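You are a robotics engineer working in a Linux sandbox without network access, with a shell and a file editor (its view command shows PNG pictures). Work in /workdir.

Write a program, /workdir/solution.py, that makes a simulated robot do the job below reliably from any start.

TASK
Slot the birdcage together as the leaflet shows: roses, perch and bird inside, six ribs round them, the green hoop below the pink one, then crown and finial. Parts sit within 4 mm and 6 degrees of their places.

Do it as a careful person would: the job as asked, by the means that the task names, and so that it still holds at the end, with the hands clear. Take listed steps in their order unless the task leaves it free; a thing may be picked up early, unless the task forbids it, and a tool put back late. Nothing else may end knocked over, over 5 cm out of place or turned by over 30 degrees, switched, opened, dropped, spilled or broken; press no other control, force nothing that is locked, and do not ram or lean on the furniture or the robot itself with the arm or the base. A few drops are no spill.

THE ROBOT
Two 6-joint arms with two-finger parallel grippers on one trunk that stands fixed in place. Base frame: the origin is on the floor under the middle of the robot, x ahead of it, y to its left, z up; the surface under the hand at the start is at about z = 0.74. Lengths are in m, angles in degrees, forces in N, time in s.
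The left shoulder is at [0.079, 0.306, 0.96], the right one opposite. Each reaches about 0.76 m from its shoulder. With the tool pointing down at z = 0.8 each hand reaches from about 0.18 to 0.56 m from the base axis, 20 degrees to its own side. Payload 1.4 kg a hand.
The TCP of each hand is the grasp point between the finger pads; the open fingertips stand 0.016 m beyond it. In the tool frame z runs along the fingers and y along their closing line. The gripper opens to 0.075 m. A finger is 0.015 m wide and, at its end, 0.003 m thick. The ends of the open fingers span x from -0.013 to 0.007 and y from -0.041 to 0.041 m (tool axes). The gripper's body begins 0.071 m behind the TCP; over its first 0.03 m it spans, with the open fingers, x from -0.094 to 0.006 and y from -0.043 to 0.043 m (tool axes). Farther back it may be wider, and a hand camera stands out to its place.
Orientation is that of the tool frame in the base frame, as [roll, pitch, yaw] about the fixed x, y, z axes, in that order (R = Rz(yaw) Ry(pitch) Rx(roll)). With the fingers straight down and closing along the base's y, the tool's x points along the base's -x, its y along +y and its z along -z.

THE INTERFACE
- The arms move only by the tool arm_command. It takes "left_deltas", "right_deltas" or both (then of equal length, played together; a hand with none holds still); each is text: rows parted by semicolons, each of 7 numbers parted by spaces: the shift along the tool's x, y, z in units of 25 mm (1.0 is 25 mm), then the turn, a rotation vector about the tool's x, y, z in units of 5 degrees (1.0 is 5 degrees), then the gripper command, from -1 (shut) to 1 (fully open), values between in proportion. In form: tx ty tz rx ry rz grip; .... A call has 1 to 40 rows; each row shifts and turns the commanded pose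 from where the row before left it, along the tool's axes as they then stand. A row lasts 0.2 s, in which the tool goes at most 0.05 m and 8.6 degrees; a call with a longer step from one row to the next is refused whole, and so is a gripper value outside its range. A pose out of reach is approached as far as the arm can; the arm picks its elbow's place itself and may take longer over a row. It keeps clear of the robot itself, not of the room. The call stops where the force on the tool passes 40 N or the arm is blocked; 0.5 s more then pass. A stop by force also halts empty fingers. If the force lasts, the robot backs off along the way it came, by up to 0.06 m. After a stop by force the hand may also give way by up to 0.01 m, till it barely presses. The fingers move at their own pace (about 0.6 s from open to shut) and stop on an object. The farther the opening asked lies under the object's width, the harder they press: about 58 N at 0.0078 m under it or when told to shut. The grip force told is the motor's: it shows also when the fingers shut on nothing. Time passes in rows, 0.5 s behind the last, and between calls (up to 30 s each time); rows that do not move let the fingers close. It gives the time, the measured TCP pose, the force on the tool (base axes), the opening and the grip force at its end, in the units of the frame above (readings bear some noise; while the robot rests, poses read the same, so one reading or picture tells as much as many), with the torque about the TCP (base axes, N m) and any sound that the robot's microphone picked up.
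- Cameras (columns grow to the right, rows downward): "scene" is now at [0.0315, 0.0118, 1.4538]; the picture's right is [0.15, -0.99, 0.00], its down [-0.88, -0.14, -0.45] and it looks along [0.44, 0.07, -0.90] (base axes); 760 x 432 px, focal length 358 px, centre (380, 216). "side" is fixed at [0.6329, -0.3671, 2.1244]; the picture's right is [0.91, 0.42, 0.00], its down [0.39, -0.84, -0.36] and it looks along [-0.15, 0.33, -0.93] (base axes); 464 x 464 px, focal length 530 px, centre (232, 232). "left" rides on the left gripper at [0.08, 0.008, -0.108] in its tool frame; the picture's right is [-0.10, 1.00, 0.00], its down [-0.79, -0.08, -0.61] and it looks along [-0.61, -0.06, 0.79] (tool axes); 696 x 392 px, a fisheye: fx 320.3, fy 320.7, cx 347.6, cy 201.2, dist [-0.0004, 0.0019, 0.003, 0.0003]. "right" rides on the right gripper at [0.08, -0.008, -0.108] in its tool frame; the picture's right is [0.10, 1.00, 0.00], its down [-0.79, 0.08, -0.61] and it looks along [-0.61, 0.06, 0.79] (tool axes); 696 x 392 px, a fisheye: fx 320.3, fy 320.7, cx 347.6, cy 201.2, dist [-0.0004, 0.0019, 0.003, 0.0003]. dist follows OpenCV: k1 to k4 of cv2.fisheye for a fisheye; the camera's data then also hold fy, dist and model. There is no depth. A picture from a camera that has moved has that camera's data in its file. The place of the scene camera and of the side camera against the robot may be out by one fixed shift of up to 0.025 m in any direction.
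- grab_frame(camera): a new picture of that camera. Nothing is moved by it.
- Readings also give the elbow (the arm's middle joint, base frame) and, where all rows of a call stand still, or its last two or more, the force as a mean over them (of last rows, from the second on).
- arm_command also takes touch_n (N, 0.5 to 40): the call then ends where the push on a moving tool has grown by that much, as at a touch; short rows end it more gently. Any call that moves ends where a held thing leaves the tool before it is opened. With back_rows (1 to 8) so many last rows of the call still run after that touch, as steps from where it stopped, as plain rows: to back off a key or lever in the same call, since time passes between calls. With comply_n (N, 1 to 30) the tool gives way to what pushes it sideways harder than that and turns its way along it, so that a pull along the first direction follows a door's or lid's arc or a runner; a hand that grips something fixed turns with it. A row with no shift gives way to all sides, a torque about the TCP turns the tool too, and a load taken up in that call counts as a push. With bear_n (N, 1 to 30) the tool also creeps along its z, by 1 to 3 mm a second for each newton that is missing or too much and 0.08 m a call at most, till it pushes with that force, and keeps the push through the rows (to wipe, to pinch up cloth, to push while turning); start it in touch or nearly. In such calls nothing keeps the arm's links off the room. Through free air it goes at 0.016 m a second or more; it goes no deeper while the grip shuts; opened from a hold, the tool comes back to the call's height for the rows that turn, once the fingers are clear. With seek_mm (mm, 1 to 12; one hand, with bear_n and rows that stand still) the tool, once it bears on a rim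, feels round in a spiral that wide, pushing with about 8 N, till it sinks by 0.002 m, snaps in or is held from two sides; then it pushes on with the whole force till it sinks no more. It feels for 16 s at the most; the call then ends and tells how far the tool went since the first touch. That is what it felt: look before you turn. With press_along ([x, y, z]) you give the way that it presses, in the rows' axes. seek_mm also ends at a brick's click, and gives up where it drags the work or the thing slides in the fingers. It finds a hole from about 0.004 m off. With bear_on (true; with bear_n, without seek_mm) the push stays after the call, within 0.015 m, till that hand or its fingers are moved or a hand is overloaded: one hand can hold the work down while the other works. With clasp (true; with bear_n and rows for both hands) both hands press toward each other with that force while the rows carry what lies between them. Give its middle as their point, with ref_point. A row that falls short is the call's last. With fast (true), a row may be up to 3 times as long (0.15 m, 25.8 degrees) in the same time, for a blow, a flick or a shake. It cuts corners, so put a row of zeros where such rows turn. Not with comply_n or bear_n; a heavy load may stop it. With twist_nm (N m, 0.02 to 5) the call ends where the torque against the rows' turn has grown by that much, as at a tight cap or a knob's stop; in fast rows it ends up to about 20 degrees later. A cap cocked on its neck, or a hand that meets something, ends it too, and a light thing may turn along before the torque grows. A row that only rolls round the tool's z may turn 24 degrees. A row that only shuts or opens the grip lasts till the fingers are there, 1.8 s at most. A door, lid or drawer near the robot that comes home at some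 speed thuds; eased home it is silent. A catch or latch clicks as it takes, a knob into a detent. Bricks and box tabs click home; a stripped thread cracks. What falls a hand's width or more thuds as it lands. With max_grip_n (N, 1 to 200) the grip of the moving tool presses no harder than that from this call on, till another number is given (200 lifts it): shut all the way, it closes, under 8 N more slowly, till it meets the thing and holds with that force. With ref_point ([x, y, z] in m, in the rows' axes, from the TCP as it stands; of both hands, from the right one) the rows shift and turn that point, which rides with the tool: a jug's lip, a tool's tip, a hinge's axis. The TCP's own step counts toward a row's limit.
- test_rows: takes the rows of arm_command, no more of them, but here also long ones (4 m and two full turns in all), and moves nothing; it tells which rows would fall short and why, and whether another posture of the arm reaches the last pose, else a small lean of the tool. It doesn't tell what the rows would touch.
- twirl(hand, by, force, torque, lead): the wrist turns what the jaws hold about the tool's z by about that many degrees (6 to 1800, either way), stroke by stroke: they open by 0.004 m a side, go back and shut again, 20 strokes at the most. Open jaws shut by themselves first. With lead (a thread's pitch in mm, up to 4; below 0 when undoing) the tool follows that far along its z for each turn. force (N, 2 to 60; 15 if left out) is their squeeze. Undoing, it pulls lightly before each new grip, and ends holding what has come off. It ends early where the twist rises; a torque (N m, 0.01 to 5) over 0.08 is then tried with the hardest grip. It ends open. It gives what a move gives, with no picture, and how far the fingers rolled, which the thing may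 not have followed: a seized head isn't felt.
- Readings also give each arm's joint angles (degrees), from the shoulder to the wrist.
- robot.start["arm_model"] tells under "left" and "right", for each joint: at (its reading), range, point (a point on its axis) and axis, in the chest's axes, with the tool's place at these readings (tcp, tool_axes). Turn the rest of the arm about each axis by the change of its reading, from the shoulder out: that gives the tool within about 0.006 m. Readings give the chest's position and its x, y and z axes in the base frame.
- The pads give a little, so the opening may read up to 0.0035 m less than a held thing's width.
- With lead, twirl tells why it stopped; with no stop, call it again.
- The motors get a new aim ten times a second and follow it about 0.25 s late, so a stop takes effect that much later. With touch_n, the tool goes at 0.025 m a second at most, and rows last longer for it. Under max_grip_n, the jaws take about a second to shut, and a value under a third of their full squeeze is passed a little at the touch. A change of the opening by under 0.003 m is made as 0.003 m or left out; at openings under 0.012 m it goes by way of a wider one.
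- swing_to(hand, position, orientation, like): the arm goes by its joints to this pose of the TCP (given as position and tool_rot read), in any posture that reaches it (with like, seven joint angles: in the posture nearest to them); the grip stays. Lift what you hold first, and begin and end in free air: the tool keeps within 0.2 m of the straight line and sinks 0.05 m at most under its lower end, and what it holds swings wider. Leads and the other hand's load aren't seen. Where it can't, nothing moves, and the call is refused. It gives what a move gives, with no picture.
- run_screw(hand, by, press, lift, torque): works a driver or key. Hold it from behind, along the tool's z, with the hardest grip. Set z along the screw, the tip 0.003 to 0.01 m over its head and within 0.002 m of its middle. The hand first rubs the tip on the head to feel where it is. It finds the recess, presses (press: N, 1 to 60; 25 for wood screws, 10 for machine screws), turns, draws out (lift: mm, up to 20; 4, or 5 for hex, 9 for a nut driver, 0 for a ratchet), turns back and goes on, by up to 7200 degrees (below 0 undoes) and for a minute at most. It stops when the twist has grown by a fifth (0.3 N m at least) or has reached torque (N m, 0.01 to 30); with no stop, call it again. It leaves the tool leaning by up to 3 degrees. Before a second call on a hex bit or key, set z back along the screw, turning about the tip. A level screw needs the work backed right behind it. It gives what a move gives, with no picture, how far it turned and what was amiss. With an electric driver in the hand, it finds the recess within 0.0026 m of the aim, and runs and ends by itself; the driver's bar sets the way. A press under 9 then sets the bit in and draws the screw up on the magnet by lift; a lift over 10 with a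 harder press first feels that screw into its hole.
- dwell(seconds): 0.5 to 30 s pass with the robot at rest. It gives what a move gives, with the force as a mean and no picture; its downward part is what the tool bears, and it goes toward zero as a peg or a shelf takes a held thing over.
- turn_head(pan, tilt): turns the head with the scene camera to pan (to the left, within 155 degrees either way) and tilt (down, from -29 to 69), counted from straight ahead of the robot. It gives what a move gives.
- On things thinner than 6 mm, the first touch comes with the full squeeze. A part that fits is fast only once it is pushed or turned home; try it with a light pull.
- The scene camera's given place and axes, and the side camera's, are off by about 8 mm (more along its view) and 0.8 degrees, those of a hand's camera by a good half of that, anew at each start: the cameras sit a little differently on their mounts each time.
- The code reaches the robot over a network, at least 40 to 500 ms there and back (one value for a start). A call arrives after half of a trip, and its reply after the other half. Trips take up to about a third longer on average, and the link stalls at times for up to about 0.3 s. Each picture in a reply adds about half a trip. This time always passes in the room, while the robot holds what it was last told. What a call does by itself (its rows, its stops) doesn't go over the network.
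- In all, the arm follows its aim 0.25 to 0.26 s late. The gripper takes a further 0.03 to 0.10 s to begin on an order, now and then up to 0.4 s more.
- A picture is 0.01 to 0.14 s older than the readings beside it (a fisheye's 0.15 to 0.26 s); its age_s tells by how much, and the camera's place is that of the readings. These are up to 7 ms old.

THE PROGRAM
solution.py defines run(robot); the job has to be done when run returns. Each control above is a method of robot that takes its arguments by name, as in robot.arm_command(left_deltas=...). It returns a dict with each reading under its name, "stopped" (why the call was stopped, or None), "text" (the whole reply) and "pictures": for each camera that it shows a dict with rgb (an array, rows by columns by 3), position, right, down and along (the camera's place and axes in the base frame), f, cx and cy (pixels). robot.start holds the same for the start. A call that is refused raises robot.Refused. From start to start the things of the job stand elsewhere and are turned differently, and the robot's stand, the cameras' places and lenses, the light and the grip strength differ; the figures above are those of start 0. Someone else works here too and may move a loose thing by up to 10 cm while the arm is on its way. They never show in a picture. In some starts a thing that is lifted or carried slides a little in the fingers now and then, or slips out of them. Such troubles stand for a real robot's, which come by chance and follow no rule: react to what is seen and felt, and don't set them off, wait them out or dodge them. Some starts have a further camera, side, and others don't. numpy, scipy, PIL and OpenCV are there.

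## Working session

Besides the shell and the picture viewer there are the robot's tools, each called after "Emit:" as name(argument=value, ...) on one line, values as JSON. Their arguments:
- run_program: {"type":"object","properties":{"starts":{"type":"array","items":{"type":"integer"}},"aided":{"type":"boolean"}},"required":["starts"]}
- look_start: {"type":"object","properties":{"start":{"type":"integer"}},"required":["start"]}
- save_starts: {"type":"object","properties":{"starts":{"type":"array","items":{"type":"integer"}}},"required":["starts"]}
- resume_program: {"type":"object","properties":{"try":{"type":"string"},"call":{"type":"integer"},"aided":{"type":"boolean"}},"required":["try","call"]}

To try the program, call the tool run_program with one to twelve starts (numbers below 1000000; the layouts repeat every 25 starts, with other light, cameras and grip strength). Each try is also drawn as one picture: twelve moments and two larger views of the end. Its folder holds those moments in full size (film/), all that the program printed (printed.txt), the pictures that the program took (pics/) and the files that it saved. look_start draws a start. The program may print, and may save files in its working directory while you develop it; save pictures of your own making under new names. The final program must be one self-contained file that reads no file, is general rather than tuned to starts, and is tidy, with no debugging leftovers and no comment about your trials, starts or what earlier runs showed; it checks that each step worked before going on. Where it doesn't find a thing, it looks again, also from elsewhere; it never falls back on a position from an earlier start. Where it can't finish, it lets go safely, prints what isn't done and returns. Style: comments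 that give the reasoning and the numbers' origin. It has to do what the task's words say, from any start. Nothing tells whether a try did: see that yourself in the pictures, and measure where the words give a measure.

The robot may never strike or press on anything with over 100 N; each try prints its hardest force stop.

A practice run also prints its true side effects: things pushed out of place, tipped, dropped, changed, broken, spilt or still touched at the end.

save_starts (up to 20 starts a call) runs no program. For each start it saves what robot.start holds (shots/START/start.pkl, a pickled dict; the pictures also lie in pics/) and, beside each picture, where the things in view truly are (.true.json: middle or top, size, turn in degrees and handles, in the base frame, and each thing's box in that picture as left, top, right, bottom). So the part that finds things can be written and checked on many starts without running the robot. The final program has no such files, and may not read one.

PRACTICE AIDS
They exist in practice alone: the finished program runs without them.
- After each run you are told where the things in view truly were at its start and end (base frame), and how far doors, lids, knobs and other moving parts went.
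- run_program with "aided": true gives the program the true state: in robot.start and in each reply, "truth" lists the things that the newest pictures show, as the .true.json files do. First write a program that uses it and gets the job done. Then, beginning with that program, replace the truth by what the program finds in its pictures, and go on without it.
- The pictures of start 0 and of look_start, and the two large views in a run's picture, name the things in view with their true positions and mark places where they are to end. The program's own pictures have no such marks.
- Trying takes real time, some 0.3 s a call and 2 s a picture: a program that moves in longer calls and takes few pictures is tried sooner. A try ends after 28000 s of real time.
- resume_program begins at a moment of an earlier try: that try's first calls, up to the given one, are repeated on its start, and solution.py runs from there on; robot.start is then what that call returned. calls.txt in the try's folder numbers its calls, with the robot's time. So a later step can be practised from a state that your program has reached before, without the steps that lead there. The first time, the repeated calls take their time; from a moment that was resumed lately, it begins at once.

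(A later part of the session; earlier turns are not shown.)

```bash
cd /workdir && sed -n 1,380p src/l_job.py
```

```text
# ----------------------------------------------------------------------------------------------
# The job
# ----------------------------------------------------------------------------------------------

TOUCH = 10              # N; the force that the motors tell wanders by about 4
PRESENT = 0.45          # the support of an outline that is there is 0.5 to 0.9, of one that isn't under 0.3


class Part:
    """T is where it is (None if that isn't known); place is the number of the place that it fills, if any."""

    def __init__(self, kind):
        self.kind, self.solid, self.T, self.place, self.views = kind, SOLIDS[kind], None, None, []
        self.amiss = False      # it was put in, has been shut in, and no longer looks right


class Hold:
    """A part in a hand. P is its pose in the tool, rest the turn in which it lay."""

    def __init__(self, hand, part, P, grasp, width):
        self.hand, self.part, self.P, self.width = hand, part, P, width
        self.grasp_width, self.rest = grasp.width, part.T[:3, :3]
        self.worth, self.plain = 1.0, True      # how well its outline fitted last time, and whether it could be made out
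        self.troubles = 0

    def stance(self):
        return Stance(0.0, self.hand, Grasp(inverse(self.P), max(self.grasp_width, round(self.width)), 0.0), None, None, None)


# Base frame. Parked, a hand is high and to its own side; from the lookouts the cameras cover the table between them.
PARKED = {hand: pose(tool_turn(0, 10), [290, side * 380, 1010]) for hand, side in zip(HANDS, (1, -1))}
LOOKOUTS = [(260, 180, 0, -12), (260, 400, 0, -12), (330, 60, -60, 0), (420, 330, -70, 10), (400, 250, 60, 0), (260, 20, 0, -8)]


PATIENCE = 3000         # s; three times what the job takes when all goes well


class Job:
    def __init__(self, robot):
        self.rig, self.hold = Rig(robot), None
        self.parts = [Part(kind) for kind, _ in PLACES]
        self.failed = []        # tool poses from which something didn't work
        self.last_pick = None   # the tool pose from which a part was last picked up
        self.audit_due = False

    # -- What stands where ---------------------------------------------------------------------

    def things(self, *but):
        if self.hold:
            self.hold.part.T = self.rig.tool(self.hold.hand) @ self.hold.P
        return self.rig.fixtures() + [(p.solid, p.T) for p in self.parts if p.T is not None and p not in but]

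    def wobbly(self):
        """The parts that stand on the tips of their pegs. A touch topples them, and then they may roll off the table."""
        return [p for p in self.parts if p.kind in PEG_DEPTH and p.T is not None and p.T[2, 2] > 0.99 and p.T[2, 3] < 10]

    def room(self, *but, other_arm=None):
        halos = [(p.solid, shifted(p.T, 3 * heading(a))) for p in self.wobbly() if p not in but for a in range(0, 360, 90)]
        return Room(self.rig.board, self.things(*but) + halos, other_arm)

    def cage(self):
        return [(FLOOR, self.rig.floor)] + [(part.solid, part.T) for part in self.placed()]

    def look(self, camera):
        return self.rig.look(camera, self.things(), self.cage())

    def filling(self, number):
        """The part that fills a place, or None."""
        return next((part for part in self.parts if number is not None and part.place == number), None)

    def target(self, number):
        """A place, set by the part that bears it where that one has play in its own seat."""
        kind, T = PLACES[number]
        bearer = self.filling(BEARER.get(kind))
        place = self.rig.floor @ T
        return pose(place[:3, :3], carry(bearer.T, (T - PLACES[bearer.place][1])[:3, 3])) if bearer else place

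    def seated(self, number, T):
        kind, place = PLACES[number][0], self.target(number)
        apart, turned = difference(kind, place, T)
        if kind not in PEGGED:
            return apart < 3.5 and turned < 5
        # A peg that is all the way down is in its hole, which holds it upright; only the bird can still face amiss.
        askew = abs(step_between(place, T)[5]) if kind == "bird" else 0
        return abs(T[2, 3] - place[2, 3]) < 2.8 and apart < 6 and turned < 12 and askew < 4.5

    def vacant(self, kind, T):
        return all(part.T is None or difference(kind, part.T, T)[0] > 15 for part in self.parts if part.kind == kind)

    def placed(self):
        return sorted((part for part in self.parts if part.place is not None), key=lambda part: part.place)

    def in_cage(self, part):
        return np.hypot(*(part.T - self.rig.floor)[:2, 3]) < SLOT_RADIUS + 10 and part.T[2, 2] > 0.9

    def follow_cage(self, views):
        """The floor lies loose, and a few newtons slide it. Moves it, with all that is in, to where close views show it."""
        rig, things = self.rig, self.things()
        views = [view for view in views if view.located and np.linalg.norm((view.T - rig.floor)[:3, 3]) < 450]
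        outlines = [(view, marks_outline(FLOOR_MARKS, rig.floor, view, things)) for view in views]
        # The parts have play in their seats, so it takes a good sight of the floor itself to tell a small move.
        least = 1.2 if sum(len(marks[0]) for _, marks in outlines) > 120 else 4.0
        outlines += [(view, landmark_outline(solid, T, view, things)) for view in views for solid, T in self.cage()]
        for mm, degrees, enough in ((2.5, 1.5, LOCATED), (12, 6, PRESENT)):
            spread = spread_at(spread_of([mm, mm, 0.01], [0.01, 0.01, degrees]), -rig.floor[:3, 3])
            fit = fit_move(outlines, np.eye(4), spread, 5, 500)
            if fit.support > enough and fit.count > 100:
                move = nudged(np.eye(4), step_between(np.eye(4), fit.T) * [1, 1, 0, 0, 0, 1])
                slots = carry(rig.floor, heading(SLOT_ANGLES) * SLOT_RADIUS)
                if np.linalg.norm(carry(move, slots) - slots, axis=1).max() > least:
                    rig.floor = move @ rig.floor
                    for part in self.placed():
                        part.T = move @ part.T
                return

    # -- Getting about -------------------------------------------------------------------------

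    def go(self, hand, goal, opening=None, roundabout=True):
        """Takes a hand to goal if there is a way past everything as it stands. Returns whether there is."""
        rig, carried = self.rig, [self.hold.part] if self.hold and self.hold.hand == hand else []
        room = self.room(*carried, other_arm=rig.balls(OTHER[hand]))
        load = (self.hold.part.solid, self.hold.P) if carried else None
        if room.clearance(hand, goal[None], opening or rig.opening(hand), load)[0] < -2:
            return False
        if opening and room.clearance(hand, goal[None], rig.opening(hand))[0] < 3 and opening < rig.opening(hand) - 3:
            rig.set_jaws(hand, opening)
        way = find_way(room, hand, rig.tool(hand), goal, rig.opening(hand), load, roundabout)
        if way is None:
            return False
        # The arm cuts corners by up to half a row's length, so it slows down where there is little room.
        gaps = minimum_filter1d(room.clearance(hand, way, rig.opening(hand), load), 3)
        stopped = rig.follow(hand, way, pace=np.clip(1.8 * gaps, 14, 40), opening=opening)
        if stopped:
            raise Trouble("the %s hand was stopped on its way: %s" % (hand, stopped))
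        return True

    def park(self, hand):
        """Returns whether the hand is out of the way."""
        goal = inverse(self.rig.board) @ PARKED[hand]
        return np.abs(step_between(self.rig.tool(hand), goal)).max() < 15 or self.go(hand, goal)

    def travel(self, hand, goal, opening=None):
        """Like go, but rather than be gone round, the other hand makes way if it is empty."""
        if not self.go(hand, goal, opening, roundabout=False):
            if not self.hold or self.hold.hand == hand:
                self.park(OTHER[hand])
            if not self.go(hand, goal, opening):
                raise Trouble("there is no clear way for the %s hand" % hand)

    def make_room(self, hand, poses):
        """Parks the other hand if it stands near any of these poses of this one."""
        gaps = gaps_to_arm(*arm_balls(hand, self.rig.board, np.array(poses), WIDEST), self.rig.balls(OTHER[hand]))
        if gaps.min() < 25 and not self.park(OTHER[hand]):
            raise Trouble("the %s hand can't get out of the way" % OTHER[hand])

    def watch(self, hand, points, but=(), holder_poses=()):
        """Brings an empty hand to where it sees these points. Returns whether it got there."""
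        rig, other = self.rig, OTHER[hand]
        poses = np.array([rig.tool(other), *holder_poses])
        centres, radii = arm_balls(other, rig.board, poses, rig.opening(other) + SPARE)
        room = self.room(other_arm=(centres.reshape(-1, 3), np.tile(radii, len(poses))))
        screens = self.things(*but) + [(gripper_solid(round(rig.opening(other))), poses[min(1, len(poses) - 1)]),
                                       (BEAM, inverse(rig.board))]
        across = points.mean(0) - carry(poses[1], MOUNT[other][:3, 3]) if len(holder_poses) else None
        balls = centres[0, radii > 20], radii[radii > 20]
        goals = vantages(room, hand, rig.tool(hand), points, screens, balls, across, self.failed)[:3]
        for goal, roundabout in [*((goal, False) for goal in goals), *((goal, True) for goal in goals)]:
            with self.remembering(goal):
                if np.abs(step_between(rig.tool(hand), goal)).max() < 12 or self.go(hand, goal, None, roundabout):
                    return True
        return False

    def close_views(self, parts):
        """Pictures of these parts from both hands, as far as each can get a sight of them."""
        points = np.vstack([carry(part.T, part.solid.skin(5.0)) for part in parts])
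        return [self.look(hand) for hand in HANDS if self.watch(hand, points[::len(points) // 300 + 1], parts)]

    # -- Finding -------------------------------------------------------------------------------

    def lost(self, kind=None):
        return [p for p in self.parts if p.T is None and kind in (None, p.kind)]

    def loose(self, kind):
        return [p for p in self.parts if p.kind == kind and p.place is None and p.T is not None]

    def spot(self, views):
        """Looks for all lost parts in these views: first where they are laid out or belong, then anywhere."""
        views = [view for view in views if view.located]
        self.follow_cage(views)
        open_places = [(kind, self.target(number)) for number, (kind, _) in enumerate(PLACES) if not self.filling(number)]
        for kind, T in [*(("rib", T) for T in IN_RACK), *ON_RAILS.items(), *open_places[:1]]:
            if self.lost(kind) and self.vacant(kind, T):
                fit = fit_solid(SOLIDS[kind], T, spread_of([1, 1, 0.3], [0.7, 0.7, 1]), views, self.things(), tries=300)
                if fit.count > 40 and fit.support > PRESENT:
                    self.lost(kind)[0].T = fit.T
        # Big parts come first, so that they aren't taken for small ones of their colour.
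        for kind in ("green hoop", "pink hoop", "crown", "bird", "rose", "perch", "rib", "finial"):
            lost = self.lost(kind)
            for part, sighting in zip(lost, sightings(views, kind, self.things(), len(lost)) if lost else ()):
                part.views = sorted(views, key=lambda view: np.linalg.norm((view.T - sighting.T)[:3, 3]))
                part.T = at_rest(kind, sighting.T, part.views[0].T[:3, 3])

    def search(self, kind=None, earlier=()):
        """Looks from one place after another till all parts, or one of this kind, are found. Returns whether they are."""
        def lookouts():
            for hand in 2 * HANDS:      # one may stand in the other's way at first
                self.park(hand)
            yield [self.look(camera) for camera in (*HANDS, "scene")] + list(earlier)
            for x, y, towards, tilt in LOOKOUTS:
                views = []
                for hand, side in zip(HANDS, (1, -1)):
                    with contextlib.suppress(Trouble):
                        goal = pose(tool_turn(side * towards, tilt), [x, side * y, 965])
                        self.travel(hand, inverse(self.rig.board) @ goal, WIDEST)
                        views.append(self.look(hand))
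                yield views

        missing = len(self.lost(kind))
        for views in lookouts():
            self.spot(views)
            if len(self.lost(kind)) < (missing if kind else 1):
                return True
        return False

    def sight(self, part, views):
        """Finds the part anew in close pictures, near where it was thought to be. Returns whether it is there."""
        kind, solid, known = part.kind, part.solid, self.things(part)
        middle, large = carry(part.T, solid.middle), solid.radius > 50
        earlier = [] if large else seen_by(part.views, middle)[:1]        # a second view tells the depth
        found = fit_solid(solid, part.T, about_middle(solid, part.T, [2, 2, 0.7], 2), views + earlier, known)
        if found.support < (PRESENT if large else 0.8):
            showing = seen_by(views, middle)
            tries = [sight_at(showing + more, kind, showing[0].pixels(middle), known, [part.T])
                     for more in ([earlier, []] if earlier else [[]]) if showing]
            found = next((s for s in tries if s.score > max(CONVINCING - 0.05, tries[-1].score - 0.06)), None)
        if found is None or not views:
            part.T = None
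            self.spot(views)
            return False
        part.T, part.views = at_rest(kind, found.T, views[0].T[:3, 3]), views
        return True

    # -- Holding -------------------------------------------------------------------------------

    def check_grip(self):
        if self.rig.opening(self.hold.hand) < self.hold.width / 2:
            raise Trouble("the %s has left the fingers" % self.hold.part.kind)

    def underside(self):
        return carry(self.rig.tool(self.hold.hand) @ self.hold.P, self.hold.part.solid.all_corners)[:, 2].min()

    def measure(self, *watchers):
        """Finds the held part's pose in the hand, from the hand's own camera and any watchers'. Returns the views."""
        rig, hold, part = self.rig, self.hold, self.hold.part
        self.check_grip()
        own, *others = taken = [self.look(hand) for hand in (hold.hand, *watchers)]
        others, screens = [view for view in others if view.located], taken[-1].screens
        if others and not own.located:
            # The hand's own camera has no mat in view, so the part, as the watcher sees it, tells where the hand is.
            spread = rig.doubt(hold.hand, part.T[:3, 3]) + spread_of(1.5, 1)
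            seen = fit_solid(part.solid, part.T, spread, others, self.things(part))
            if seen.support > PRESENT:
                noise = spread_at(seen.covariance, seen.T[:3, :3] @ inverse(hold.P)[:3, 3]) + spread_of(1, 0.7)
                rig.correct(hold.hand, own, seen.T @ inverse(hold.P), noise)
                screens = own.screens
            else:
                others = []
        for view in taken:
            view.screens = screens
        self.fit_held(own.tool, [own, *others])
        return taken

    def fit_held(self, tool, views):
        """Between flat pads a part can slide along them and pivot about their closing line, but hardly do more."""
        hold, part, known = self.hold, self.hold.part, self.things(self.hold.part)

        def fit(pivot, mm, degrees, depth=1.0):
            T, pads = tool @ nudged(hold.P, np.r_[0, 0, 0, 0, pivot, 0], Z * 7), carry(tool, Z * 7)
            sight = unit(pads - views[0].T[:3, 3])
            squash = block_diag(np.eye(3) - (1 - depth) * np.outer(sight, sight), np.eye(3))
            spread = squash @ spread_of(mm, degrees, tool[:3, :3]) @ squash
            return fit_solid(part.solid, T, spread_at(spread, T[:3, 3] - pads), views, known)

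        def worth(f):
            return (f.support + f.weakest) / 2      # a view along the pads can't see a pivot, and mustn't outvote one that does

        def merit(f):
            return worth(f) - 0.07 - 0.004 * min(difference(part.kind, f.T, tool @ hold.P)[1], 25)

        loose = 0.5 if part.solid.radius > 50 else 1.0
        # One camera alone tells the distance so badly that a small part would creep along its sight from fit to fit.
        best = fit(0, [1.2, 0.7, 1.2], np.array([2, 3, 2]) * loose, 0.2 if len(views) == 1 else 1.0)
        if worth(best) < np.clip(hold.worth - 0.08, 0.55, 0.7):
            wider = [fit(pivot, [4, 1, 4], np.array([5, 9, 5]) * loose) for pivot in (0, -20 * loose, 20 * loose)]
            if max(f.support for f in [best, *wider]) < PRESENT:
                wider += [fit(pivot, [5, 1, 5], [6, 9, 6]) for pivot in (-90, -65, -40, -20, 20, 40, 65, 90)]
            best = max(wider, key=merit) if max(map(merit, wider)) > worth(best) else best
        if best.support > 0.3 and best.count > 30:
            hold.P, hold.worth = inverse(tool) @ best.T, worth(best)
        part.T, hold.plain = tool @ hold.P, best.support > 0.3 or best.count < 60

    def check_sight(self):
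        if not self.hold.plain:
            raise Trouble("it can't be made out how the %s lies in the fingers" % self.hold.part.kind)

    def close_on(self, part, stance):
        """From the stand-off, goes in along the fingers and shuts them. Returns the new hold."""
        rig, hand, tool = self.rig, stance.hand, stance.tool
        rig.settle(hand, stand_off(stance), 2.0)
        if rig.move(hand, tool, pace=5, touch_n=TOUCH) and np.linalg.norm(step_between(rig.tool(hand), tool)[:3]) > 3:
            rig.shift(hand, 25 * stance.away)
            raise Trouble("the %s hand met something on its way in to the %s" % (hand, part.kind))
        rig.settle(hand, tool, 1.5, tries=2)
        if carry(part.T, part.solid.all_corners)[:, 2].max() < 8:
            # A rib that lies flat is only 4 mm high, so the fingertips go right down onto the mat.
            rig.shift(hand, -Z * (rig.tool(hand)[2, 3] - tool[2, 3] + 2.5), pace=3, pressing=True)
        # Jaws that shut fast or hard on a small round thing can shoot it across the room; under 8 N they shut slowly.
        for force in [200] if part.solid.radius > 50 else [7, 25 if part.kind == "bird" else 200]:
            rig.set_jaws(hand, 0, force)
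            width = rig.opening(hand)
            if not 0.65 * stance.grasp.width - 0.9 < width < stance.grasp.width + 6:        # the pads give a little
                rig.set_jaws(hand, stance.opening)
                rig.shift(hand, STAND_OFF * stance.away)
                raise Trouble("the fingers shut to %.0f mm on the %s" % (width, part.kind))
        # Shutting draws the part and the hand together along the closing line.
        P = inverse(rig.tool(hand)) @ part.T
        off = (P @ inverse(inverse(tool) @ part.T))[1, 3]
        return Hold(hand, part, shifted(P, -Y * off), stance.grasp, width)

    def pick(self, part, stance):
        """Returns without the part if it turns out to lie otherwise than was planned for."""
        rig, hand, planned = self.rig, stance.hand, part.T
        self.make_room(hand, [stance.tool, stand_off(stance)])
        self.travel(hand, stand_off(stance), stance.opening)
        views, skin = [self.look(hand)], carry(planned, part.solid.skin(5.0))
        if unhidden(views[0], skin, views[0].screens).mean() < (0.15 if part.solid.radius > 50 else 0.6):
            views[:0] = [self.look(OTHER[hand])] if self.watch(OTHER[hand], skin, [part], [rig.tool(hand), stance.tool]) else []
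        if not self.sight(part, views):
            raise Trouble("the %s is no longer where it was" % part.kind)
        apart, turned = difference(part.kind, planned, part.T)
        if apart > 7 or turned > 12:
            return
        # The hand follows the part's shift and its turn about the vertical; a fitted lean is too unsure to follow.
        twin = min(twins(part.kind), key=lambda t: np.linalg.norm(step_between(planned, part.T @ t)[3:]))
        part.T, pads = part.T @ twin, carry(stance.tool, Z * 7)
        step = np.r_[carry(part.T @ inverse(planned), pads) - pads, 0, 0, step_between(planned, part.T)[5]]
        tool = nudged(stance.tool, step, pads)
        tools = moved([tool] * 4, np.outer(range(4), Z))
        gaps = self.room(part).clearance(hand, tools, stance.opening)
        if gaps.max() < 0.5:
            raise Trouble("the fingers have no room at the %s" % part.kind)
        tool = tools[np.argmax(gaps > min(2.0, gaps.max() - 0.3))]
        self.hold, part.place, part.views = self.close_on(part, stance._replace(tool=tool)), None, []
        if rig.shift(hand, Z * max(PICK_LIFT, FREE[part.kind] if self.in_cage(part) else 0), pace=8):
            raise Trouble("the %s could not be lifted" % part.kind)
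        self.measure()

    def let_go(self, stance):
        hand, self.hold.part.T = self.hold.hand, self.rig.tool(self.hold.hand) @ self.hold.P
        self.rig.set_jaws(hand, stance.opening)
        self.hold = None
        if self.rig.shift(hand, STAND_OFF * stance.away, pace=10):
            raise Trouble("the %s hand was stopped as it backed off" % hand)

    def hand_over(self, meeting):
        rig, hold, taker = self.rig, self.hold, meeting.taker
        part, grasp_pose = hold.part, inverse(meeting.giver_tool @ hold.P) @ taker.tool
        self.make_room(hold.hand, [meeting.giver_tool])
        self.travel(hold.hand, meeting.giver_tool)
        self.travel(taker.hand, stand_off(taker), taker.opening)
        planned = hold.P
        view = self.measure(taker.hand)[1]
        self.check_sight()
        if np.linalg.norm(carry(hold.P @ grasp_pose, Z * 7) - carry(planned @ grasp_pose, Z * 7)) > 6:
            return
        # What counts is where the part is as the taker sees it, whatever is amiss with either arm's place.
        fit = fit_solid(part.solid, part.T, about_middle(part.solid, part.T, 2.5, 1), [view], self.things(part))
        part.T = fit.T if fit.support > PRESENT else part.T
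        new_hold = self.close_on(part, taker._replace(tool=part.T @ grasp_pose))
        new_hold.rest = hold.rest
```

```bash
cd /workdir && sed -n 380,761p src/l_job.py
```

```text
        new_hold.rest = hold.rest
        rig.set_jaws(hold.hand, min(hold.width + SPARE, WIDEST))
        self.hold = new_hold
        if rig.shift(hold.hand, -STAND_OFF * rig.tool(hold.hand)[:3, 2], pace=10):
            raise Trouble("the %s hand was stopped as it backed off" % hold.hand)
        self.measure(hold.hand)
        self.park(hold.hand)

    def set_down(self, stance):
        hand, part = stance.hand, self.hold.part
        self.make_room(hand, [stance.tool, stand_off(stance)])
        self.travel(hand, shifted(stance.tool, Z * 15))
        self.measure()
        self.rig.shift(hand, -Z * (self.underside() + 0.5), pace=3, touch_n=TOUCH, pressing=True)
        if self.underside() > 10:
            raise Trouble("the %s doesn't come down onto the mat" % part.kind)
        self.let_go(stance)
        self.sight(part, [self.look(hand)])

    # -- Putting in ----------------------------------------------------------------------------

    def push(self, height):
        """Lowers the held part from this height over its place, step by step; if it sticks, lifts it back.

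        The arm strays by a millimetre as it sets off, and a peg sticks on a rim from that far off. So the hand goes
        6 mm in, which is 3 N on a peg that has stuck, and stirs. Whenever it stays too high it stirs once more, wider
        and further back, since a stuck peg skates the way that the fingers point."""
        rig, hand, kind = self.rig, self.hold.hand, self.hold.part.kind
        top, back = rig.reading(hand)[2, 3], -2 * rig.tool(hand)[:3, 2] * [1, 1, 0]
        circle, first = heading(np.arange(0, 361, 45)), height - ENTRY[kind] + 6

        def sunk():
            return top - rig.reading(hand)[2, 3]

        # A hoop that catches on a rib tilts in the fingers unfelt, so it is looked at before it goes far.
        last = height + 2.5 if kind in PEGGED else min(height + 2.5, first + 7)
        depths = np.linspace(first, last, int((last - first) / 8) + 2)
        for step, depth in zip(np.diff(depths, prepend=0), depths):
            stir = [*(2.5 * circle - Z * step), -Z * step] if depth == first else []
            rig.shift(hand, -Z * step, *stir, pace=2.5, pressing=True)
            if sunk() < min(depth, height) - 3:
                rig.shift(hand, *(back + (4.5 if depth == first else 2.5) * circle), 0 * Z, pace=2.5, pressing=True)
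                if sunk() < min(depth, height) - 3.5:
                    return rig.withdraw(hand, Z * sunk())

    def insert(self, number, stance):
        """Lowers the held part into its place, measuring before and after each push, and lets go once it is home."""
        rig, hold, hand = self.rig, self.hold, stance.hand
        part, kind, place = hold.part, hold.part.kind, stance.tool @ inverse(stance.grasp.G)
        entry, bearer, twin = ENTRY[kind], self.filling(BEARER.get(kind)), inverse(self.target(number)) @ place
        tip = -Z * entry * (kind in PEGGED)
        poses = [shifted(stance.tool, Z * (entry + 2)), stance.tool, stand_off(stance), shifted(stance.tool, Z * FREE[kind])]
        self.make_room(hand, poses)
        self.travel(hand, poses[-1])
        near_tip = part.solid.skin(5.0)[part.solid.skin(5.0)[:, 2] < 12]
        watched = self.watch(OTHER[hand], carry(shifted(place, Z * (entry + 2)), near_tip), [part], poses)
        watchers = [OTHER[hand]] * watched

        def tool_for(height, aside=np.zeros(3)):
            R = (place @ inverse(hold.P))[:3, :3]
            if kind in ROUND:
                R = swing((rig.tool(hand) @ hold.P)[:3, 2], Z) @ rig.tool(hand)[:3, :3]
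            return pose(R, place[:3, 3] + Z * height + aside - R @ hold.P[:3, 3])

        def give_up(why):
            self.failed += [rig.tool(watcher) for watcher in watchers]      # it may be in the way, or see badly from there
            if rig.blocked:
                with contextlib.suppress(Trouble):
                    self.park(OTHER[hand])
            rig.withdraw(hand, Z * (max(FREE[kind] - height, 0) + 2 * rig.force(hand)))     # the arm gives 2 mm a newton
            raise Trouble("the %s %s" % (kind, why))

        pushes = corrections = presses = centrings = 0
        rig.blocked = False
        for _ in range(20):
            views = self.measure(*watchers)
            self.follow_cage(views)
            if bearer:
                fit = self.refit(bearer, views, [1, 1, 0.3], 1)
                bearer.T = fit.T if fit.support > PRESENT else bearer.T
            place = self.target(number) @ twin
            height, off = part.T[2, 3] - place[2, 3], (carry(part.T, tip) - place[:3, 3]) * [1, 1, 0]
            lean, aside = difference(kind, place, part.T)[1], heading(140.0 * pushes) * 1.2 * (pushes >= 2)
            is_in = height < entry - 3 and np.linalg.norm(off) < (6 if height < 2.5 else 4)
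            if not hold.plain:
                give_up("can't be made out in the fingers")
            elif is_in and height < (2.5 if presses else 1.3):
                # The ribs have play in their slots, so what rests on them is drawn to the middle before it is let go.
                drift = (part.T - rig.floor)[:3, 3] * [1, 1, 0]
                if kind in ("rose", "perch", "bird", "rib") or centrings == 2 or np.linalg.norm(drift) < 1.4:
                    break
                centrings += 1
                rig.shift(hand, -1.2 * drift, pace=2, pressing=True)
            elif rig.blocked:
                give_up("is out of reach as it is held")
            elif pushes + presses >= 6 or lean > 15:
                give_up("doesn't go into its place")
            elif rig.force(hand) > 2 * TOUCH or corrections >= 2 and height > entry + 6:
                give_up("meets something over its place")
            elif is_in:
                presses += 1
                rig.move(hand, tool_for(-2.5), pace=3, touch_n=2 * TOUCH, pressing=True)
            elif height < entry + 0.5:
                # It may be in touch, and would drag the cage along if it went sideways now.
                rig.withdraw(hand, Z * (entry + 3 - height))
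            elif not self.has_room(np.array([tool_for(0), tool_for(entry + 2.5)])):
                give_up("has turned too far in the fingers")
            elif height < entry + 5.5 and lean < 4 and np.linalg.norm(off - aside) < 1.0 + 0.3 * corrections:
                pushes, corrections = pushes + 1, 0
                self.push(height)
            else:
                corrections += 1
                goal = tool_for(entry + 2.5, aside)
                if rig.move(hand, goal, pace=5 if height < entry + 20 else 10, touch_n=1.5 * TOUCH) is None:
                    rig.settle(hand, goal, 0.6, carry(hold.P, tip), 2)
        else:
            give_up("doesn't come to stand over its place")
        self.let_go(stance)
        views = [self.look(camera) for camera in (hand, *watchers)]
        if difference(kind, place, self.target(number))[1] < 5:
            self.verify(part, number, views)
        else:
            part.T = self.refit(part, views, 2, 2).T        # a stopover, from which it is taken again next

    def has_room(self, tools):
        hand = self.hold.hand
        return (joints_for(hand, self.rig.board @ tools)[1].min() > 0
                and self.room(self.hold.part).clearance(hand, tools, self.hold.width + 4).min() > -1)

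    def refit(self, part, views, mm, degrees):
        views, known = [view for view in views if view.located], self.things(part)
        fit = fit_solid(part.solid, part.T, spread_of(mm, degrees), views, known)
        if "hoop" in part.kind and fit.support < 0.85:
            # Its ring fits however it is turned; only with the tabs in the right place do these find their edges too.
            turned = [fit_solid(part.solid, fit.T @ pose(turn(Z * yaw)), spread_of(0.5, [0.5, 0.5, 5]), views, known, rounds=3, tries=100)
                      for yaw in range(12, 180, 12)]
            best = max(turned, key=lambda f: f.support * f.count)
            if best.support * best.count > 1.05 * fit.support * fit.count:
                return best
        return fit

    def verify(self, part, number, views):
        fit = self.refit(part, views, 2, 2)
        if fit.support < 0.3:
            part.T = None
            raise Trouble("the %s is not to be seen in its place" % part.kind)
        part.T = fit.T
        if not self.seated(number, part.T):
            raise Trouble("the %s sits %.0f mm and %.0f degrees off its place"
                          % (part.kind, *difference(part.kind, self.target(number), part.T)))
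        part.place = number
        self.audit_due |= number in (4, len(PLACES) - 1)      # before the ribs shut the inside in, and at the end

    def audit(self):
        """Looks over all that is in. What has been knocked out counts as loose again, unless it can't be got at."""
        placed, self.audit_due = self.placed(), False
        if placed:
            views = self.close_views(placed)
            self.follow_cage(views)
            for part in placed:
                fit = self.refit(part, views, 1.5, [2, 2, 8 if part.kind == "bird" else 2])
                if fit.count > 60:
                    part.amiss = fit.support < 0.3 or not self.seated(part.place, fit.T)
                    part.T = fit.T if fit.support > PRESENT else part.T
                    if part.amiss and not self.filling(SHUT_IN_BY.get(part.kind)):
                        print("The %s is out of its place again." % part.kind)
                        part.T, part.place, part.amiss = part.T if fit.support > 0.3 else None, None, False

    # -- Deciding what to do next --------------------------------------------------------------

    def grudge(self, stance):
        return 2 * sum(near_any(np.array(self.failed).reshape(-1, 4, 4), stance.tool, 20, 20))

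    def picks(self, part):
        """The stances for picking a part up. Those that failed before, and those blinded by the beam, come later."""
        room, middle, beam = self.room(part), carry(part.T, part.solid.middle), [(BEAM, inverse(self.rig.board))]

        def cost(stance):
            blind = not in_sight(carry(stand_off(stance), MOUNT[stance.hand][:3, 3]), middle[None], beam, ((), ()))[0]
            return stance.cost + 2 * blind + self.grudge(stance)

        # Where room is short, a narrow margin has to do, or a hold 2 mm higher up.
        found = next(filter(None, (either_hand(room, part.kind, shifted(part.T, Z * up), PICK_LIFT, GRASPS[part.kind], margin)
                                   for up, margin in ((0, 0.7), (0, 0.3), (2, 0.3), (2, 0.0)))), [])
        return sorted((s._replace(cost=cost(s)) for s in found), key=lambda s: s.cost)

    def placings(self, number, room, grasps, margins=(1.0, 0.4), stopovers=()):
        """The stances for filling a place, or else one of the stopovers, best first."""
        kind, place = PLACES[number][0], self.target(number)
        poses, extras = map(np.array, zip(*[(place @ twin, 0.0) for twin in twins(kind)], *stopovers))
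        found = next(filter(None, (either_hand(room, kind, place, FREE[kind], grasps, margin, inverse(place) @ poses)
                                   for margin in margins)), [])
        which = [np.abs(poses - s.tool @ inverse(s.grasp.G)).sum((1, 2)).argmin() for s in found]
        eyes = moved(np.reshape([s.tool @ MOUNT[s.hand] for s in found], (-1, 4, 4)), Z * ENTRY[kind])
        extras = extras[which] + blindness(eyes, poses[which, :3, 3])
        # A firm hold counts most here, and a camera below the fingers sees a peg best.
        return sorted((s._replace(cost=s.cost + 0.4 * s.grasp.cost ** 2 + max(s.tool[2, 0] + 0.6, 0) + self.grudge(s) + extra)
                       for s, extra in zip(found, extras)), key=lambda s: s.cost)

    def stopovers(self, number, room, placings):
        """Where a part may be put in first and then be taken better: poses, each with the cost of the rest of the way.

        The bird may stand facing elsewhere. A rib may stand in another slot: no wrist can turn it from the rack to a far one."""
        kind = PLACES[number][0]
        if kind == "bird":
            return [(self.target(number) @ pose(turn(Z * yaw)), 4.5 + abs(yaw) / 90) for yaw in range(-165, 181, 15) if yaw]
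        slots = [self.target(n) for n in range(number + 1, len(PLACES)) if kind == PLACES[n][0] == "rib"]
        slots = [T for T in slots if self.vacant(kind, T)]
        grasps = list({id(s.grasp): s.grasp for s in placings}.values())[:24]
        return [(T, onward[0]) for T in slots
                for onward in [direct_pick(either_hand(room, kind, T, FREE[kind], grasps), placings)] if onward]

    def in_the_way(self, part):
        """A wobbly part that this one would touch as it is lifted, or None."""
        swept = cKDTree(np.vstack([carry(part.T, part.solid.skin()) + Z * up for up in range(0, PICK_LIFT, 5)]))
        return next((other for other in self.wobbly() if part not in self.wobbly()
                     and swept.query(carry(other.T, other.solid.skin()))[0].min() < 5), None)

    def plan_pick(self, number):
        """Which loose part to take for a place, and from which stance."""
        kind = PLACES[number][0]
        loose = sorted(self.loose(kind), key=lambda p: np.hypot(*p.T[:2, 3]))
        for other in filter(None, map(self.in_the_way, loose)):
            for stance in self.picks(other)[:1]:
                return other, stance
        room = self.room(*filter(self.in_cage, loose))
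        placings = self.placings(number, room, GRASPS[kind])
        # A rib that isn't in the rack may be in the way, so it comes first. In the rack only the two end ones are free.
        free = [p for p in loose if not in_box(p.T[:3, 3], RACK)] or loose[::max(len(loose) - 1, 1)]
        choice = [(part, picks) for part in free for picks in [self.picks(part)] if picks]
        if not choice:
            self.sight(free[0], self.close_views(free[:1]))         # it may lie otherwise than it seemed to
            raise Trouble("neither hand can get at the %s" % kind)
        plans = [(99, choice[-1][1][0], choice[-1][0])]

        def consider(part, way, extra):
            plans.extend([(way[0] + extra, way[1], part)] if way else [])
            plans.sort(key=lambda plan: plan[0])

        for part, picks in choice:
            consider(part, direct_pick(picks, placings), 0)
        stopovers = self.stopovers(number, room, placings) if plans[0][0] > 7 else []
        for part, picks in choice if stopovers else ():
            grasps = [s.grasp for s in best_of_each(picks).values()][:60]
            consider(part, direct_pick(picks, self.placings(number, room, grasps, stopovers=stopovers)), 1)
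        if plans[0][0] > 9:
            (part, picks), room = choice[-1], self.room(choice[-1][0])
            if kind in ROUND:
                consider(part, find_relay(room, kind, picks, placings, [part.T[:3, :3]]), 2)
            if kind not in ("rose", "finial"):      # these are too small for two hands
                consider(part, find_meeting(room, kind, picks, placings, self.failed), 2)
        _, stance, part = plans[0]
        return part, stance

    @contextlib.contextmanager
    def remembering(self, tool):
        """Trouble in here counts against this pose of the tool in later plans."""
        try:
            yield
        except Trouble:
            self.failed.append(tool)
            raise

    def fetch(self, number):
        for part in self.loose(PLACES[number][0]):
            if self.seated(number, part.T):
                # It has dropped into its place by itself.
                return self.verify(part, number, self.close_views([part]))
        part, stance = self.plan_pick(number)
        self.last_pick = stance.tool
        with self.remembering(stance.tool):
            self.pick(part, stance)

    def pass_on(self, number):
        """Takes the held part one step on: into its place if this hold serves there, else towards a hold that does."""
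        hold, kind = self.hold, self.hold.part.kind
        if hold.troubles:
            self.measure()
        if hold.troubles >= 4:
            return self.put_down()
        room, held, relay, meeting = self.room(hold.part), hold.stance(), None, None
        due = kind == PLACES[number][0]                                 # if not, it was only in the way, and is set aside
        number = number if due else first_place(kind)

        def ways_in(stopovers=()):
            return [s for s in self.placings(number, room, [held.grasp], [0.4], stopovers) if due and s.hand == hold.hand]

        ready = ways_in()
        if not ready or ready[0].cost > 6.5:
            placings = self.placings(number, room, GRASPS[kind])
            ready = ways_in(self.stopovers(number, room, placings))
        if not ready or ready[0].cost > (9 if kind == "rib" else 6.5):
            relay = find_relay(room, kind, [held], placings, [hold.rest], 0.4) if kind in ROUND else None
            meeting = None if relay else find_meeting(room, kind, [held], placings, self.failed)
            if not (ready or relay or meeting):
                meeting = find_meeting(room, kind, [held], go_betweens(kind, held, placings), self.failed)
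        if relay and not (ready and ready[0].cost < relay.cost):
            self.failed.append(self.last_pick)
            self.set_down(relay.stance)
        elif meeting and not (ready and ready[0].cost < meeting.cost):
            with self.remembering(meeting.giver_tool):
                self.hand_over(meeting)
        elif ready:
            with self.remembering(ready[0].tool):
                self.insert(number, ready[0])
        else:
            self.put_down()

    def put_down(self):
        hold, kind, room = self.hold, self.hold.part.kind, self.room(self.hold.part)
        self.failed.append(self.last_pick)
        # A rib is hard to get up off the mat, so it goes back into the rack if it can.
        slots = [T for T in IN_RACK if kind == "rib" and hold.troubles < 7 and self.vacant(kind, T)]
        returns = [s for T in slots for s in stances(room, hold.hand, kind, T, FREE[kind], [hold.stance().grasp], 0.4)]
        if returns:
            stance = min(returns, key=lambda s: s.cost + self.grudge(s))
            with self.remembering(stance.tool):
                return self.insert(first_place(kind), stance)
        stance = find_put_down(room, hold.hand, kind, hold.P, min(hold.width + SPARE, WIDEST))
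        if stance is None:
            raise Trouble("there is nowhere to put the %s down" % kind)
        self.set_down(stance)

    def regain(self):
        """After trouble: finds out whether the part is still in the hand."""
        self.audit_due = True
        if self.hold:
            self.hold.troubles += 1
            try:
                self.check_grip()
            except Trouble:
                hand, self.hold.part.T, self.hold = self.hold.hand, None, None
                self.rig.set_jaws(hand, 20)

    def assemble(self):
        """Works at the first empty place, one step at a time, till all are filled or one can't be."""
        steps, vain_searches = collections.Counter(), collections.Counter()
        while self.rig.reply["clock"] < PATIENCE:
            number = next((n for n in range(len(PLACES)) if not self.filling(n)), None)
            kind = None if number is None else PLACES[number][0]
            steps[number] += 1
            try:
                if steps[number] > 30:
                    return
                elif self.hold:
                    self.pass_on(number)
                elif kind and self.lost(kind) and vain_searches[kind] < (1 if self.loose(kind) else 3):
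                    vain_searches[kind] += not self.search(kind)
                elif self.audit_due:
                    self.audit()
                elif self.loose(kind):
                    self.fetch(number)
                else:
                    return
            except (Trouble, self.rig.robot.Refused, np.linalg.LinAlgError) as trouble:
                print("Trying again, as", trouble)
                self.regain()

    def finish(self):
        """Leaves both hands empty and clear of the work."""
        with contextlib.suppress(Trouble):
            if self.hold:
                self.put_down()
        if self.hold:
            # There is no planned spot for it, so it is lowered till it touches and left there.
            hand = self.hold.hand
            self.rig.shift(hand, -Z * self.hold.part.T[2, 3], pace=5, touch_n=TOUCH / 2, pressing=True)
            with contextlib.suppress(Trouble):
                self.let_go(Stance(0, hand, None, None, min(self.hold.width + SPARE, WIDEST), -self.rig.tool(hand)[:3, 2]))
        for hand in 2 * HANDS:
            with contextlib.suppress(Trouble):
                self.park(hand)


def run(robot):
    job = Job(robot)
    with contextlib.suppress(Trouble):
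        job.search(earlier=job.rig.first_views)
    job.assemble()
    job.finish()
    missing = [kind for number, (kind, _) in enumerate(PLACES) if not job.filling(number) or job.filling(number).amiss]
    print("Not in place: " + ", ".join(missing) if missing else "The birdcage is together.")
```

```bash
cd /workdir && cat src/h_rig.py
```

```text
# ----------------------------------------------------------------------------------------------
# The robot, seen from the board: true poses go in and come out, rows and readings stay in here.
# ----------------------------------------------------------------------------------------------

class Trouble(Exception):
    """A step did not work out; the caller looks again and tries anew."""


class Rig:
    def __init__(self, robot):
        self.robot, self.reply = robot, robot.start
        first = {name: View(robot.start["pictures"][name]) for name in ("scene", *HANDS)}
        self.white = dict.fromkeys(first, np.float32([180, 180, 180]))
        self.mount, self.finger_views = dict(MOUNT), {hand: [] for hand in HANDS}
        self.board, places = find_board(first.values()), []         # in the base frame
        self.floor = np.eye(4)                                      # the cage's floor, in the board's frame
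        for name, view in first.items():
            self._balance(name, view)
            view.T = inverse(self.board) @ view.told
            fit = locate_camera(view, spread_of(20, 2.5), self.fixtures(), self.floor)
            if fit.support > 0.62:
                places.append(step_between(self.board, view.told @ inverse(fit.T)) * [1, 1, 0, 0, 0, 1])
        self.board = nudged(self.board, np.median(places or [np.zeros(6)], 0))
        self.anchor = self.board                                    # the board's pose that the arms' errors count from
        self.blocked = False                                        # whether a move has fallen short lately
        self.error = {hand: ArmError(hand, self.reading(hand)) for hand in HANDS}
        self.aim = {hand: self.reading(hand) for hand in HANDS}     # where the rows are thought to have sent the tool
        self.asked = dict.fromkeys(HANDS, WIDEST)                   # the opening that the rows ask for
        self.first_views = [self._from_hand(hand, first[hand], self.fixtures(), (), spread_of(4, 0.5)) for hand in HANDS]
        self.first_views.append(self._from_head(first["scene"], self.fixtures()))

    def fixtures(self):
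        return [(WOODWORK, np.eye(4)), (FLOOR, self.floor)]

    def reading(self, hand):
        R = Rotation.from_euler("xyz", self.reply[hand + "_tool_rot"], degrees=True).as_matrix()
        return pose(R, np.array(self.reply[hand + "_position"]) * 1000)

    def opening(self, hand):
        return self.reply[hand + "_grip_width"] * 1000

    def force(self, hand):
        return np.linalg.norm(self.reply[hand + "_wrist_force"])

    def tool(self, hand):
        return inverse(self.anchor) @ self.error[hand].true_pose(self.reading(hand))[0]

    def balls(self, hand):
        centres, radii = arm_balls(hand, self.board, self.tool(hand)[None], self.opening(hand))
        return centres[0], radii

    def look(self, camera, things, cage):
        """A new picture, located against the board. things may hide the board's marks; cage is what is built so far."""
        def grab():
            return View(self.robot.grab_frame(camera=camera)["pictures"][camera])

        if camera not in HANDS:
            return self._from_head(grab(), things)
        view = self._from_hand(camera, grab(), things, cage, spread_of(2, 0.3))
        if view.has_mat and not view.located:
            # Either the picture caught the arm before it was at rest, or the board has been pushed.
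            view = self._from_hand(camera, grab(), things, cage, spread_of(12, 1.5))
        return view

    def _balance(self, camera, view):
        white = white_of(view)
        self.white[camera] = self.white[camera] if white is None else white
        view.balanced = view.rgb / self.white[camera]

    def _mark_arms(self, view, hands):
        view.screens = [(gripper_solid(round(self.opening(hand))), self.tool(hand)) for hand in HANDS]
        view.screens.append((BEAM, inverse(self.board)))
        centres, radii = map(np.concatenate, zip(*map(self.balls, hands)))
        view.arms = centres[radii > 20], radii[radii > 20] + 5

    def _from_head(self, view, things):
        self._balance("scene", view)
        self._mark_arms(view, HANDS)
        view.T = inverse(self.board) @ view.told
        fit = locate_camera(view, spread_of(20, 2.5), things, self.floor)
        view.T, view.located = fit.T, fit.support > LOCATED
        return view

    def _expect(self, hand, view):
        self._mark_arms(view, [OTHER[hand]])
        view.tool = self.tool(hand)
        view.T = view.tool @ self.mount[hand]

    def doubt(self, hand, point):
        """The covariance of the tool's pose, for steps about a point."""
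        covariance = spread_turned(self.error[hand].true_pose(self.reading(hand))[1], self.board[:3, :3].T)
        return spread_at(covariance, point - self.tool(hand)[:3, 3])

    def _from_hand(self, hand, view, things, cage, leeway):
        """Finds where a hand's picture was taken from, and learns the arm's error from that."""
        self._balance(hand, view)
        view.opening = self.opening(hand)
        if len(self.finger_views[hand]) < 4 and self.asked[hand] > 30:
            self.finger_views[hand].append(view)
            self.mount[hand] = find_mount(hand, self.finger_views[hand])[0]
        self._expect(hand, view)
        spread = 2 * self.doubt(hand, view.T[:3, 3]) + leeway
        fit = locate_camera(view, spread, things, self.floor)
        view.has_mat = fit.count > 80
        if view.has_mat:
            fit = fit if fit.support > LOCATED else locate_camera(view, spread, things)     # the floor may have been nudged
            view.located, noise = fit.support > LOCATED and fit.count > 80, 0.3 * fit.covariance + spread_of(0.1, 0.03)
        else:
            # The cage itself has to serve, though its parts have play and their edges are fainter.
            fit = locate_camera(view, spread, things, self.floor, cage)
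            view.located, noise = fit.support > 0.5 and fit.count > 100, 2 * fit.covariance + spread_of(0.5, 0.1)
        if view.located:
            found = fit.T @ inverse(self.mount[hand])
            noise = spread_at(noise, (found - fit.T)[:3, 3])
            # What the arm's own error can't account for is put down to the board, which lies loose on the table.
            surprise, doubt = step_between(found, view.tool), self.doubt(hand, view.tool[:3, 3]) + noise
            if view.has_mat and np.linalg.norm(surprise[:2]) > 3 + 3 * np.sqrt(np.trace(doubt[:2, :2])):
                self.anchor = self.anchor @ nudged(np.eye(4), surprise * [1, 1, 0, 0, 0, 1], found[:3, 3])
            self.correct(hand, view, found, noise)
        return view

    def correct(self, hand, view, found, noise):
        """Takes in where the tool was found to be, and sets the picture that it has just taken right by that."""
        self.error[hand].learn(self.reading(hand), self.anchor @ found, spread_turned(noise, self.board[:3, :3]))
        # The robot's limits go by its readings, so plans need the board where the readings of both arms put it.
        self.board = shifted(self.anchor, -np.mean([error.mean_shift() for error in self.error.values()], 0))
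        misread = joints_for(hand, self.board @ found)[0] - joints_for(hand, self.reading(hand))[0]
        MISREAD[hand] += (misread - MISREAD[hand]) / min(len(self.error[hand].sights), 12)      # a running mean
        self._expect(hand, view)

    def send(self, hand, aims, pace=40.0, opening=None, pressing=False, **options):
        """Plays rows through these poses, which are readings, at pace mm a row (one for all, or one each); then sets
        the jaws to opening. Returns why the robot stopped or fell short, or None."""
        def size(A, B, mm):
            change = step_between(A, B)
            return max(np.linalg.norm(change[:3]) / mm, np.linalg.norm(change[3:]) / min(8.0, mm / 3))

        stops = [self.aim[hand]]
        for aim, after, mm in zip(aims, [*aims[1:], None], np.broadcast_to(pace, len(aims))):
            if after is None or size(stops[-1], after, mm) > 1:
                change, count = step_between(stops[-1], aim), int(size(stops[-1], aim, mm)) + 1
                stops += [nudged(stops[-1], change * k / count) for k in range(1, count + 1)]
        rows = [(B, inverse(A) @ B, self.asked[hand]) for A, B in zip(stops, stops[1:])]
        if opening is not None and (opening != self.asked[hand] or not rows):
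            rows.append((stops[-1], np.eye(4), opening))
        for first in range(0, len(rows), 40):
            part = rows[first:first + 40]
            text = "; ".join("%.4f " * 6 % (*S[:3, 3] / 25, *turn_of(S[:3, :3]) / 5) + "%.3f" % (2 * jaws / WIDEST - 1)
                             for _, S, jaws in part)
            self.reply = self.robot.arm_command(**{hand + "_deltas": text}, **options)
            # A row that is out of reach ends the call, but isn't told as a stop.
            short = next((why for key, why in self.reply.items() if "out of reach" in key), None)
            stopped, read, error = self.reply["stopped"] or short, self.reading(hand), self.error[hand]
            self.blocked |= bool(short)
            if stopped:
                self.aim[hand] = read
                error.moved_to(read)
                return stopped
            for aim, _, _ in part[:-1]:
                if abs(joints_for(hand, aim)[0][0] - error.last_joints[0]) > 0.5:
                    error.moved_to(aim)
            error.moved_to(read)
            self.aim[hand], _, self.asked[hand] = part[-1]
            if not pressing:
                # A free tool comes to rest a millimetre off its aim, now here, now there; a larger miss means
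                # that the aim wasn't where it was thought to be.
                miss = step_between(self.aim[hand], read)
                self.aim[hand] = nudged(self.aim[hand], miss * (1.0 if np.abs(miss).max() > 3 else 0.6))
        return None

    def follow(self, hand, way, **options):
        return self.send(hand, [self.error[hand].reading_for(self.anchor @ T) for T in way], **options)

    def move(self, hand, goal, pace=12.0, **options):
        return self.follow(hand, straight(self.tool(hand), goal), pace=pace, **options)

    def shift(self, hand, *offsets, pace=12.0, **options):
        """Straight moves to these offsets from the present aim, so that nothing else is asked of the joints."""
        return self.send(hand, [shifted(self.aim[hand], self.board[:3, :3] @ by) for by in offsets], pace=pace, **options)

    def withdraw(self, hand, by):
        """A move from where the tool is rather than from its aim, so that it leaves off pressing and drags nothing."""
        return self.send(hand, [shifted(self.reading(hand), self.board[:3, :3] @ by)], pace=5)

    def settle(self, hand, goal, within, point=np.zeros(3), tries=3):
        """Sends the tool to goal again till a point that rides with it is within so many mm, height counting half."""
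        for _ in range(tries):
            if np.linalg.norm((carry(goal, point) - carry(self.tool(hand), point)) * [1, 1, 0.5]) < within:
                return
            if self.move(hand, goal):
                raise Trouble("the %s hand was stopped" % hand)

    def set_jaws(self, hand, opening, force=200):
        self.asked[hand] = opening
        self.send(hand, [], opening=opening, pressing=True, max_grip_n=force)
```

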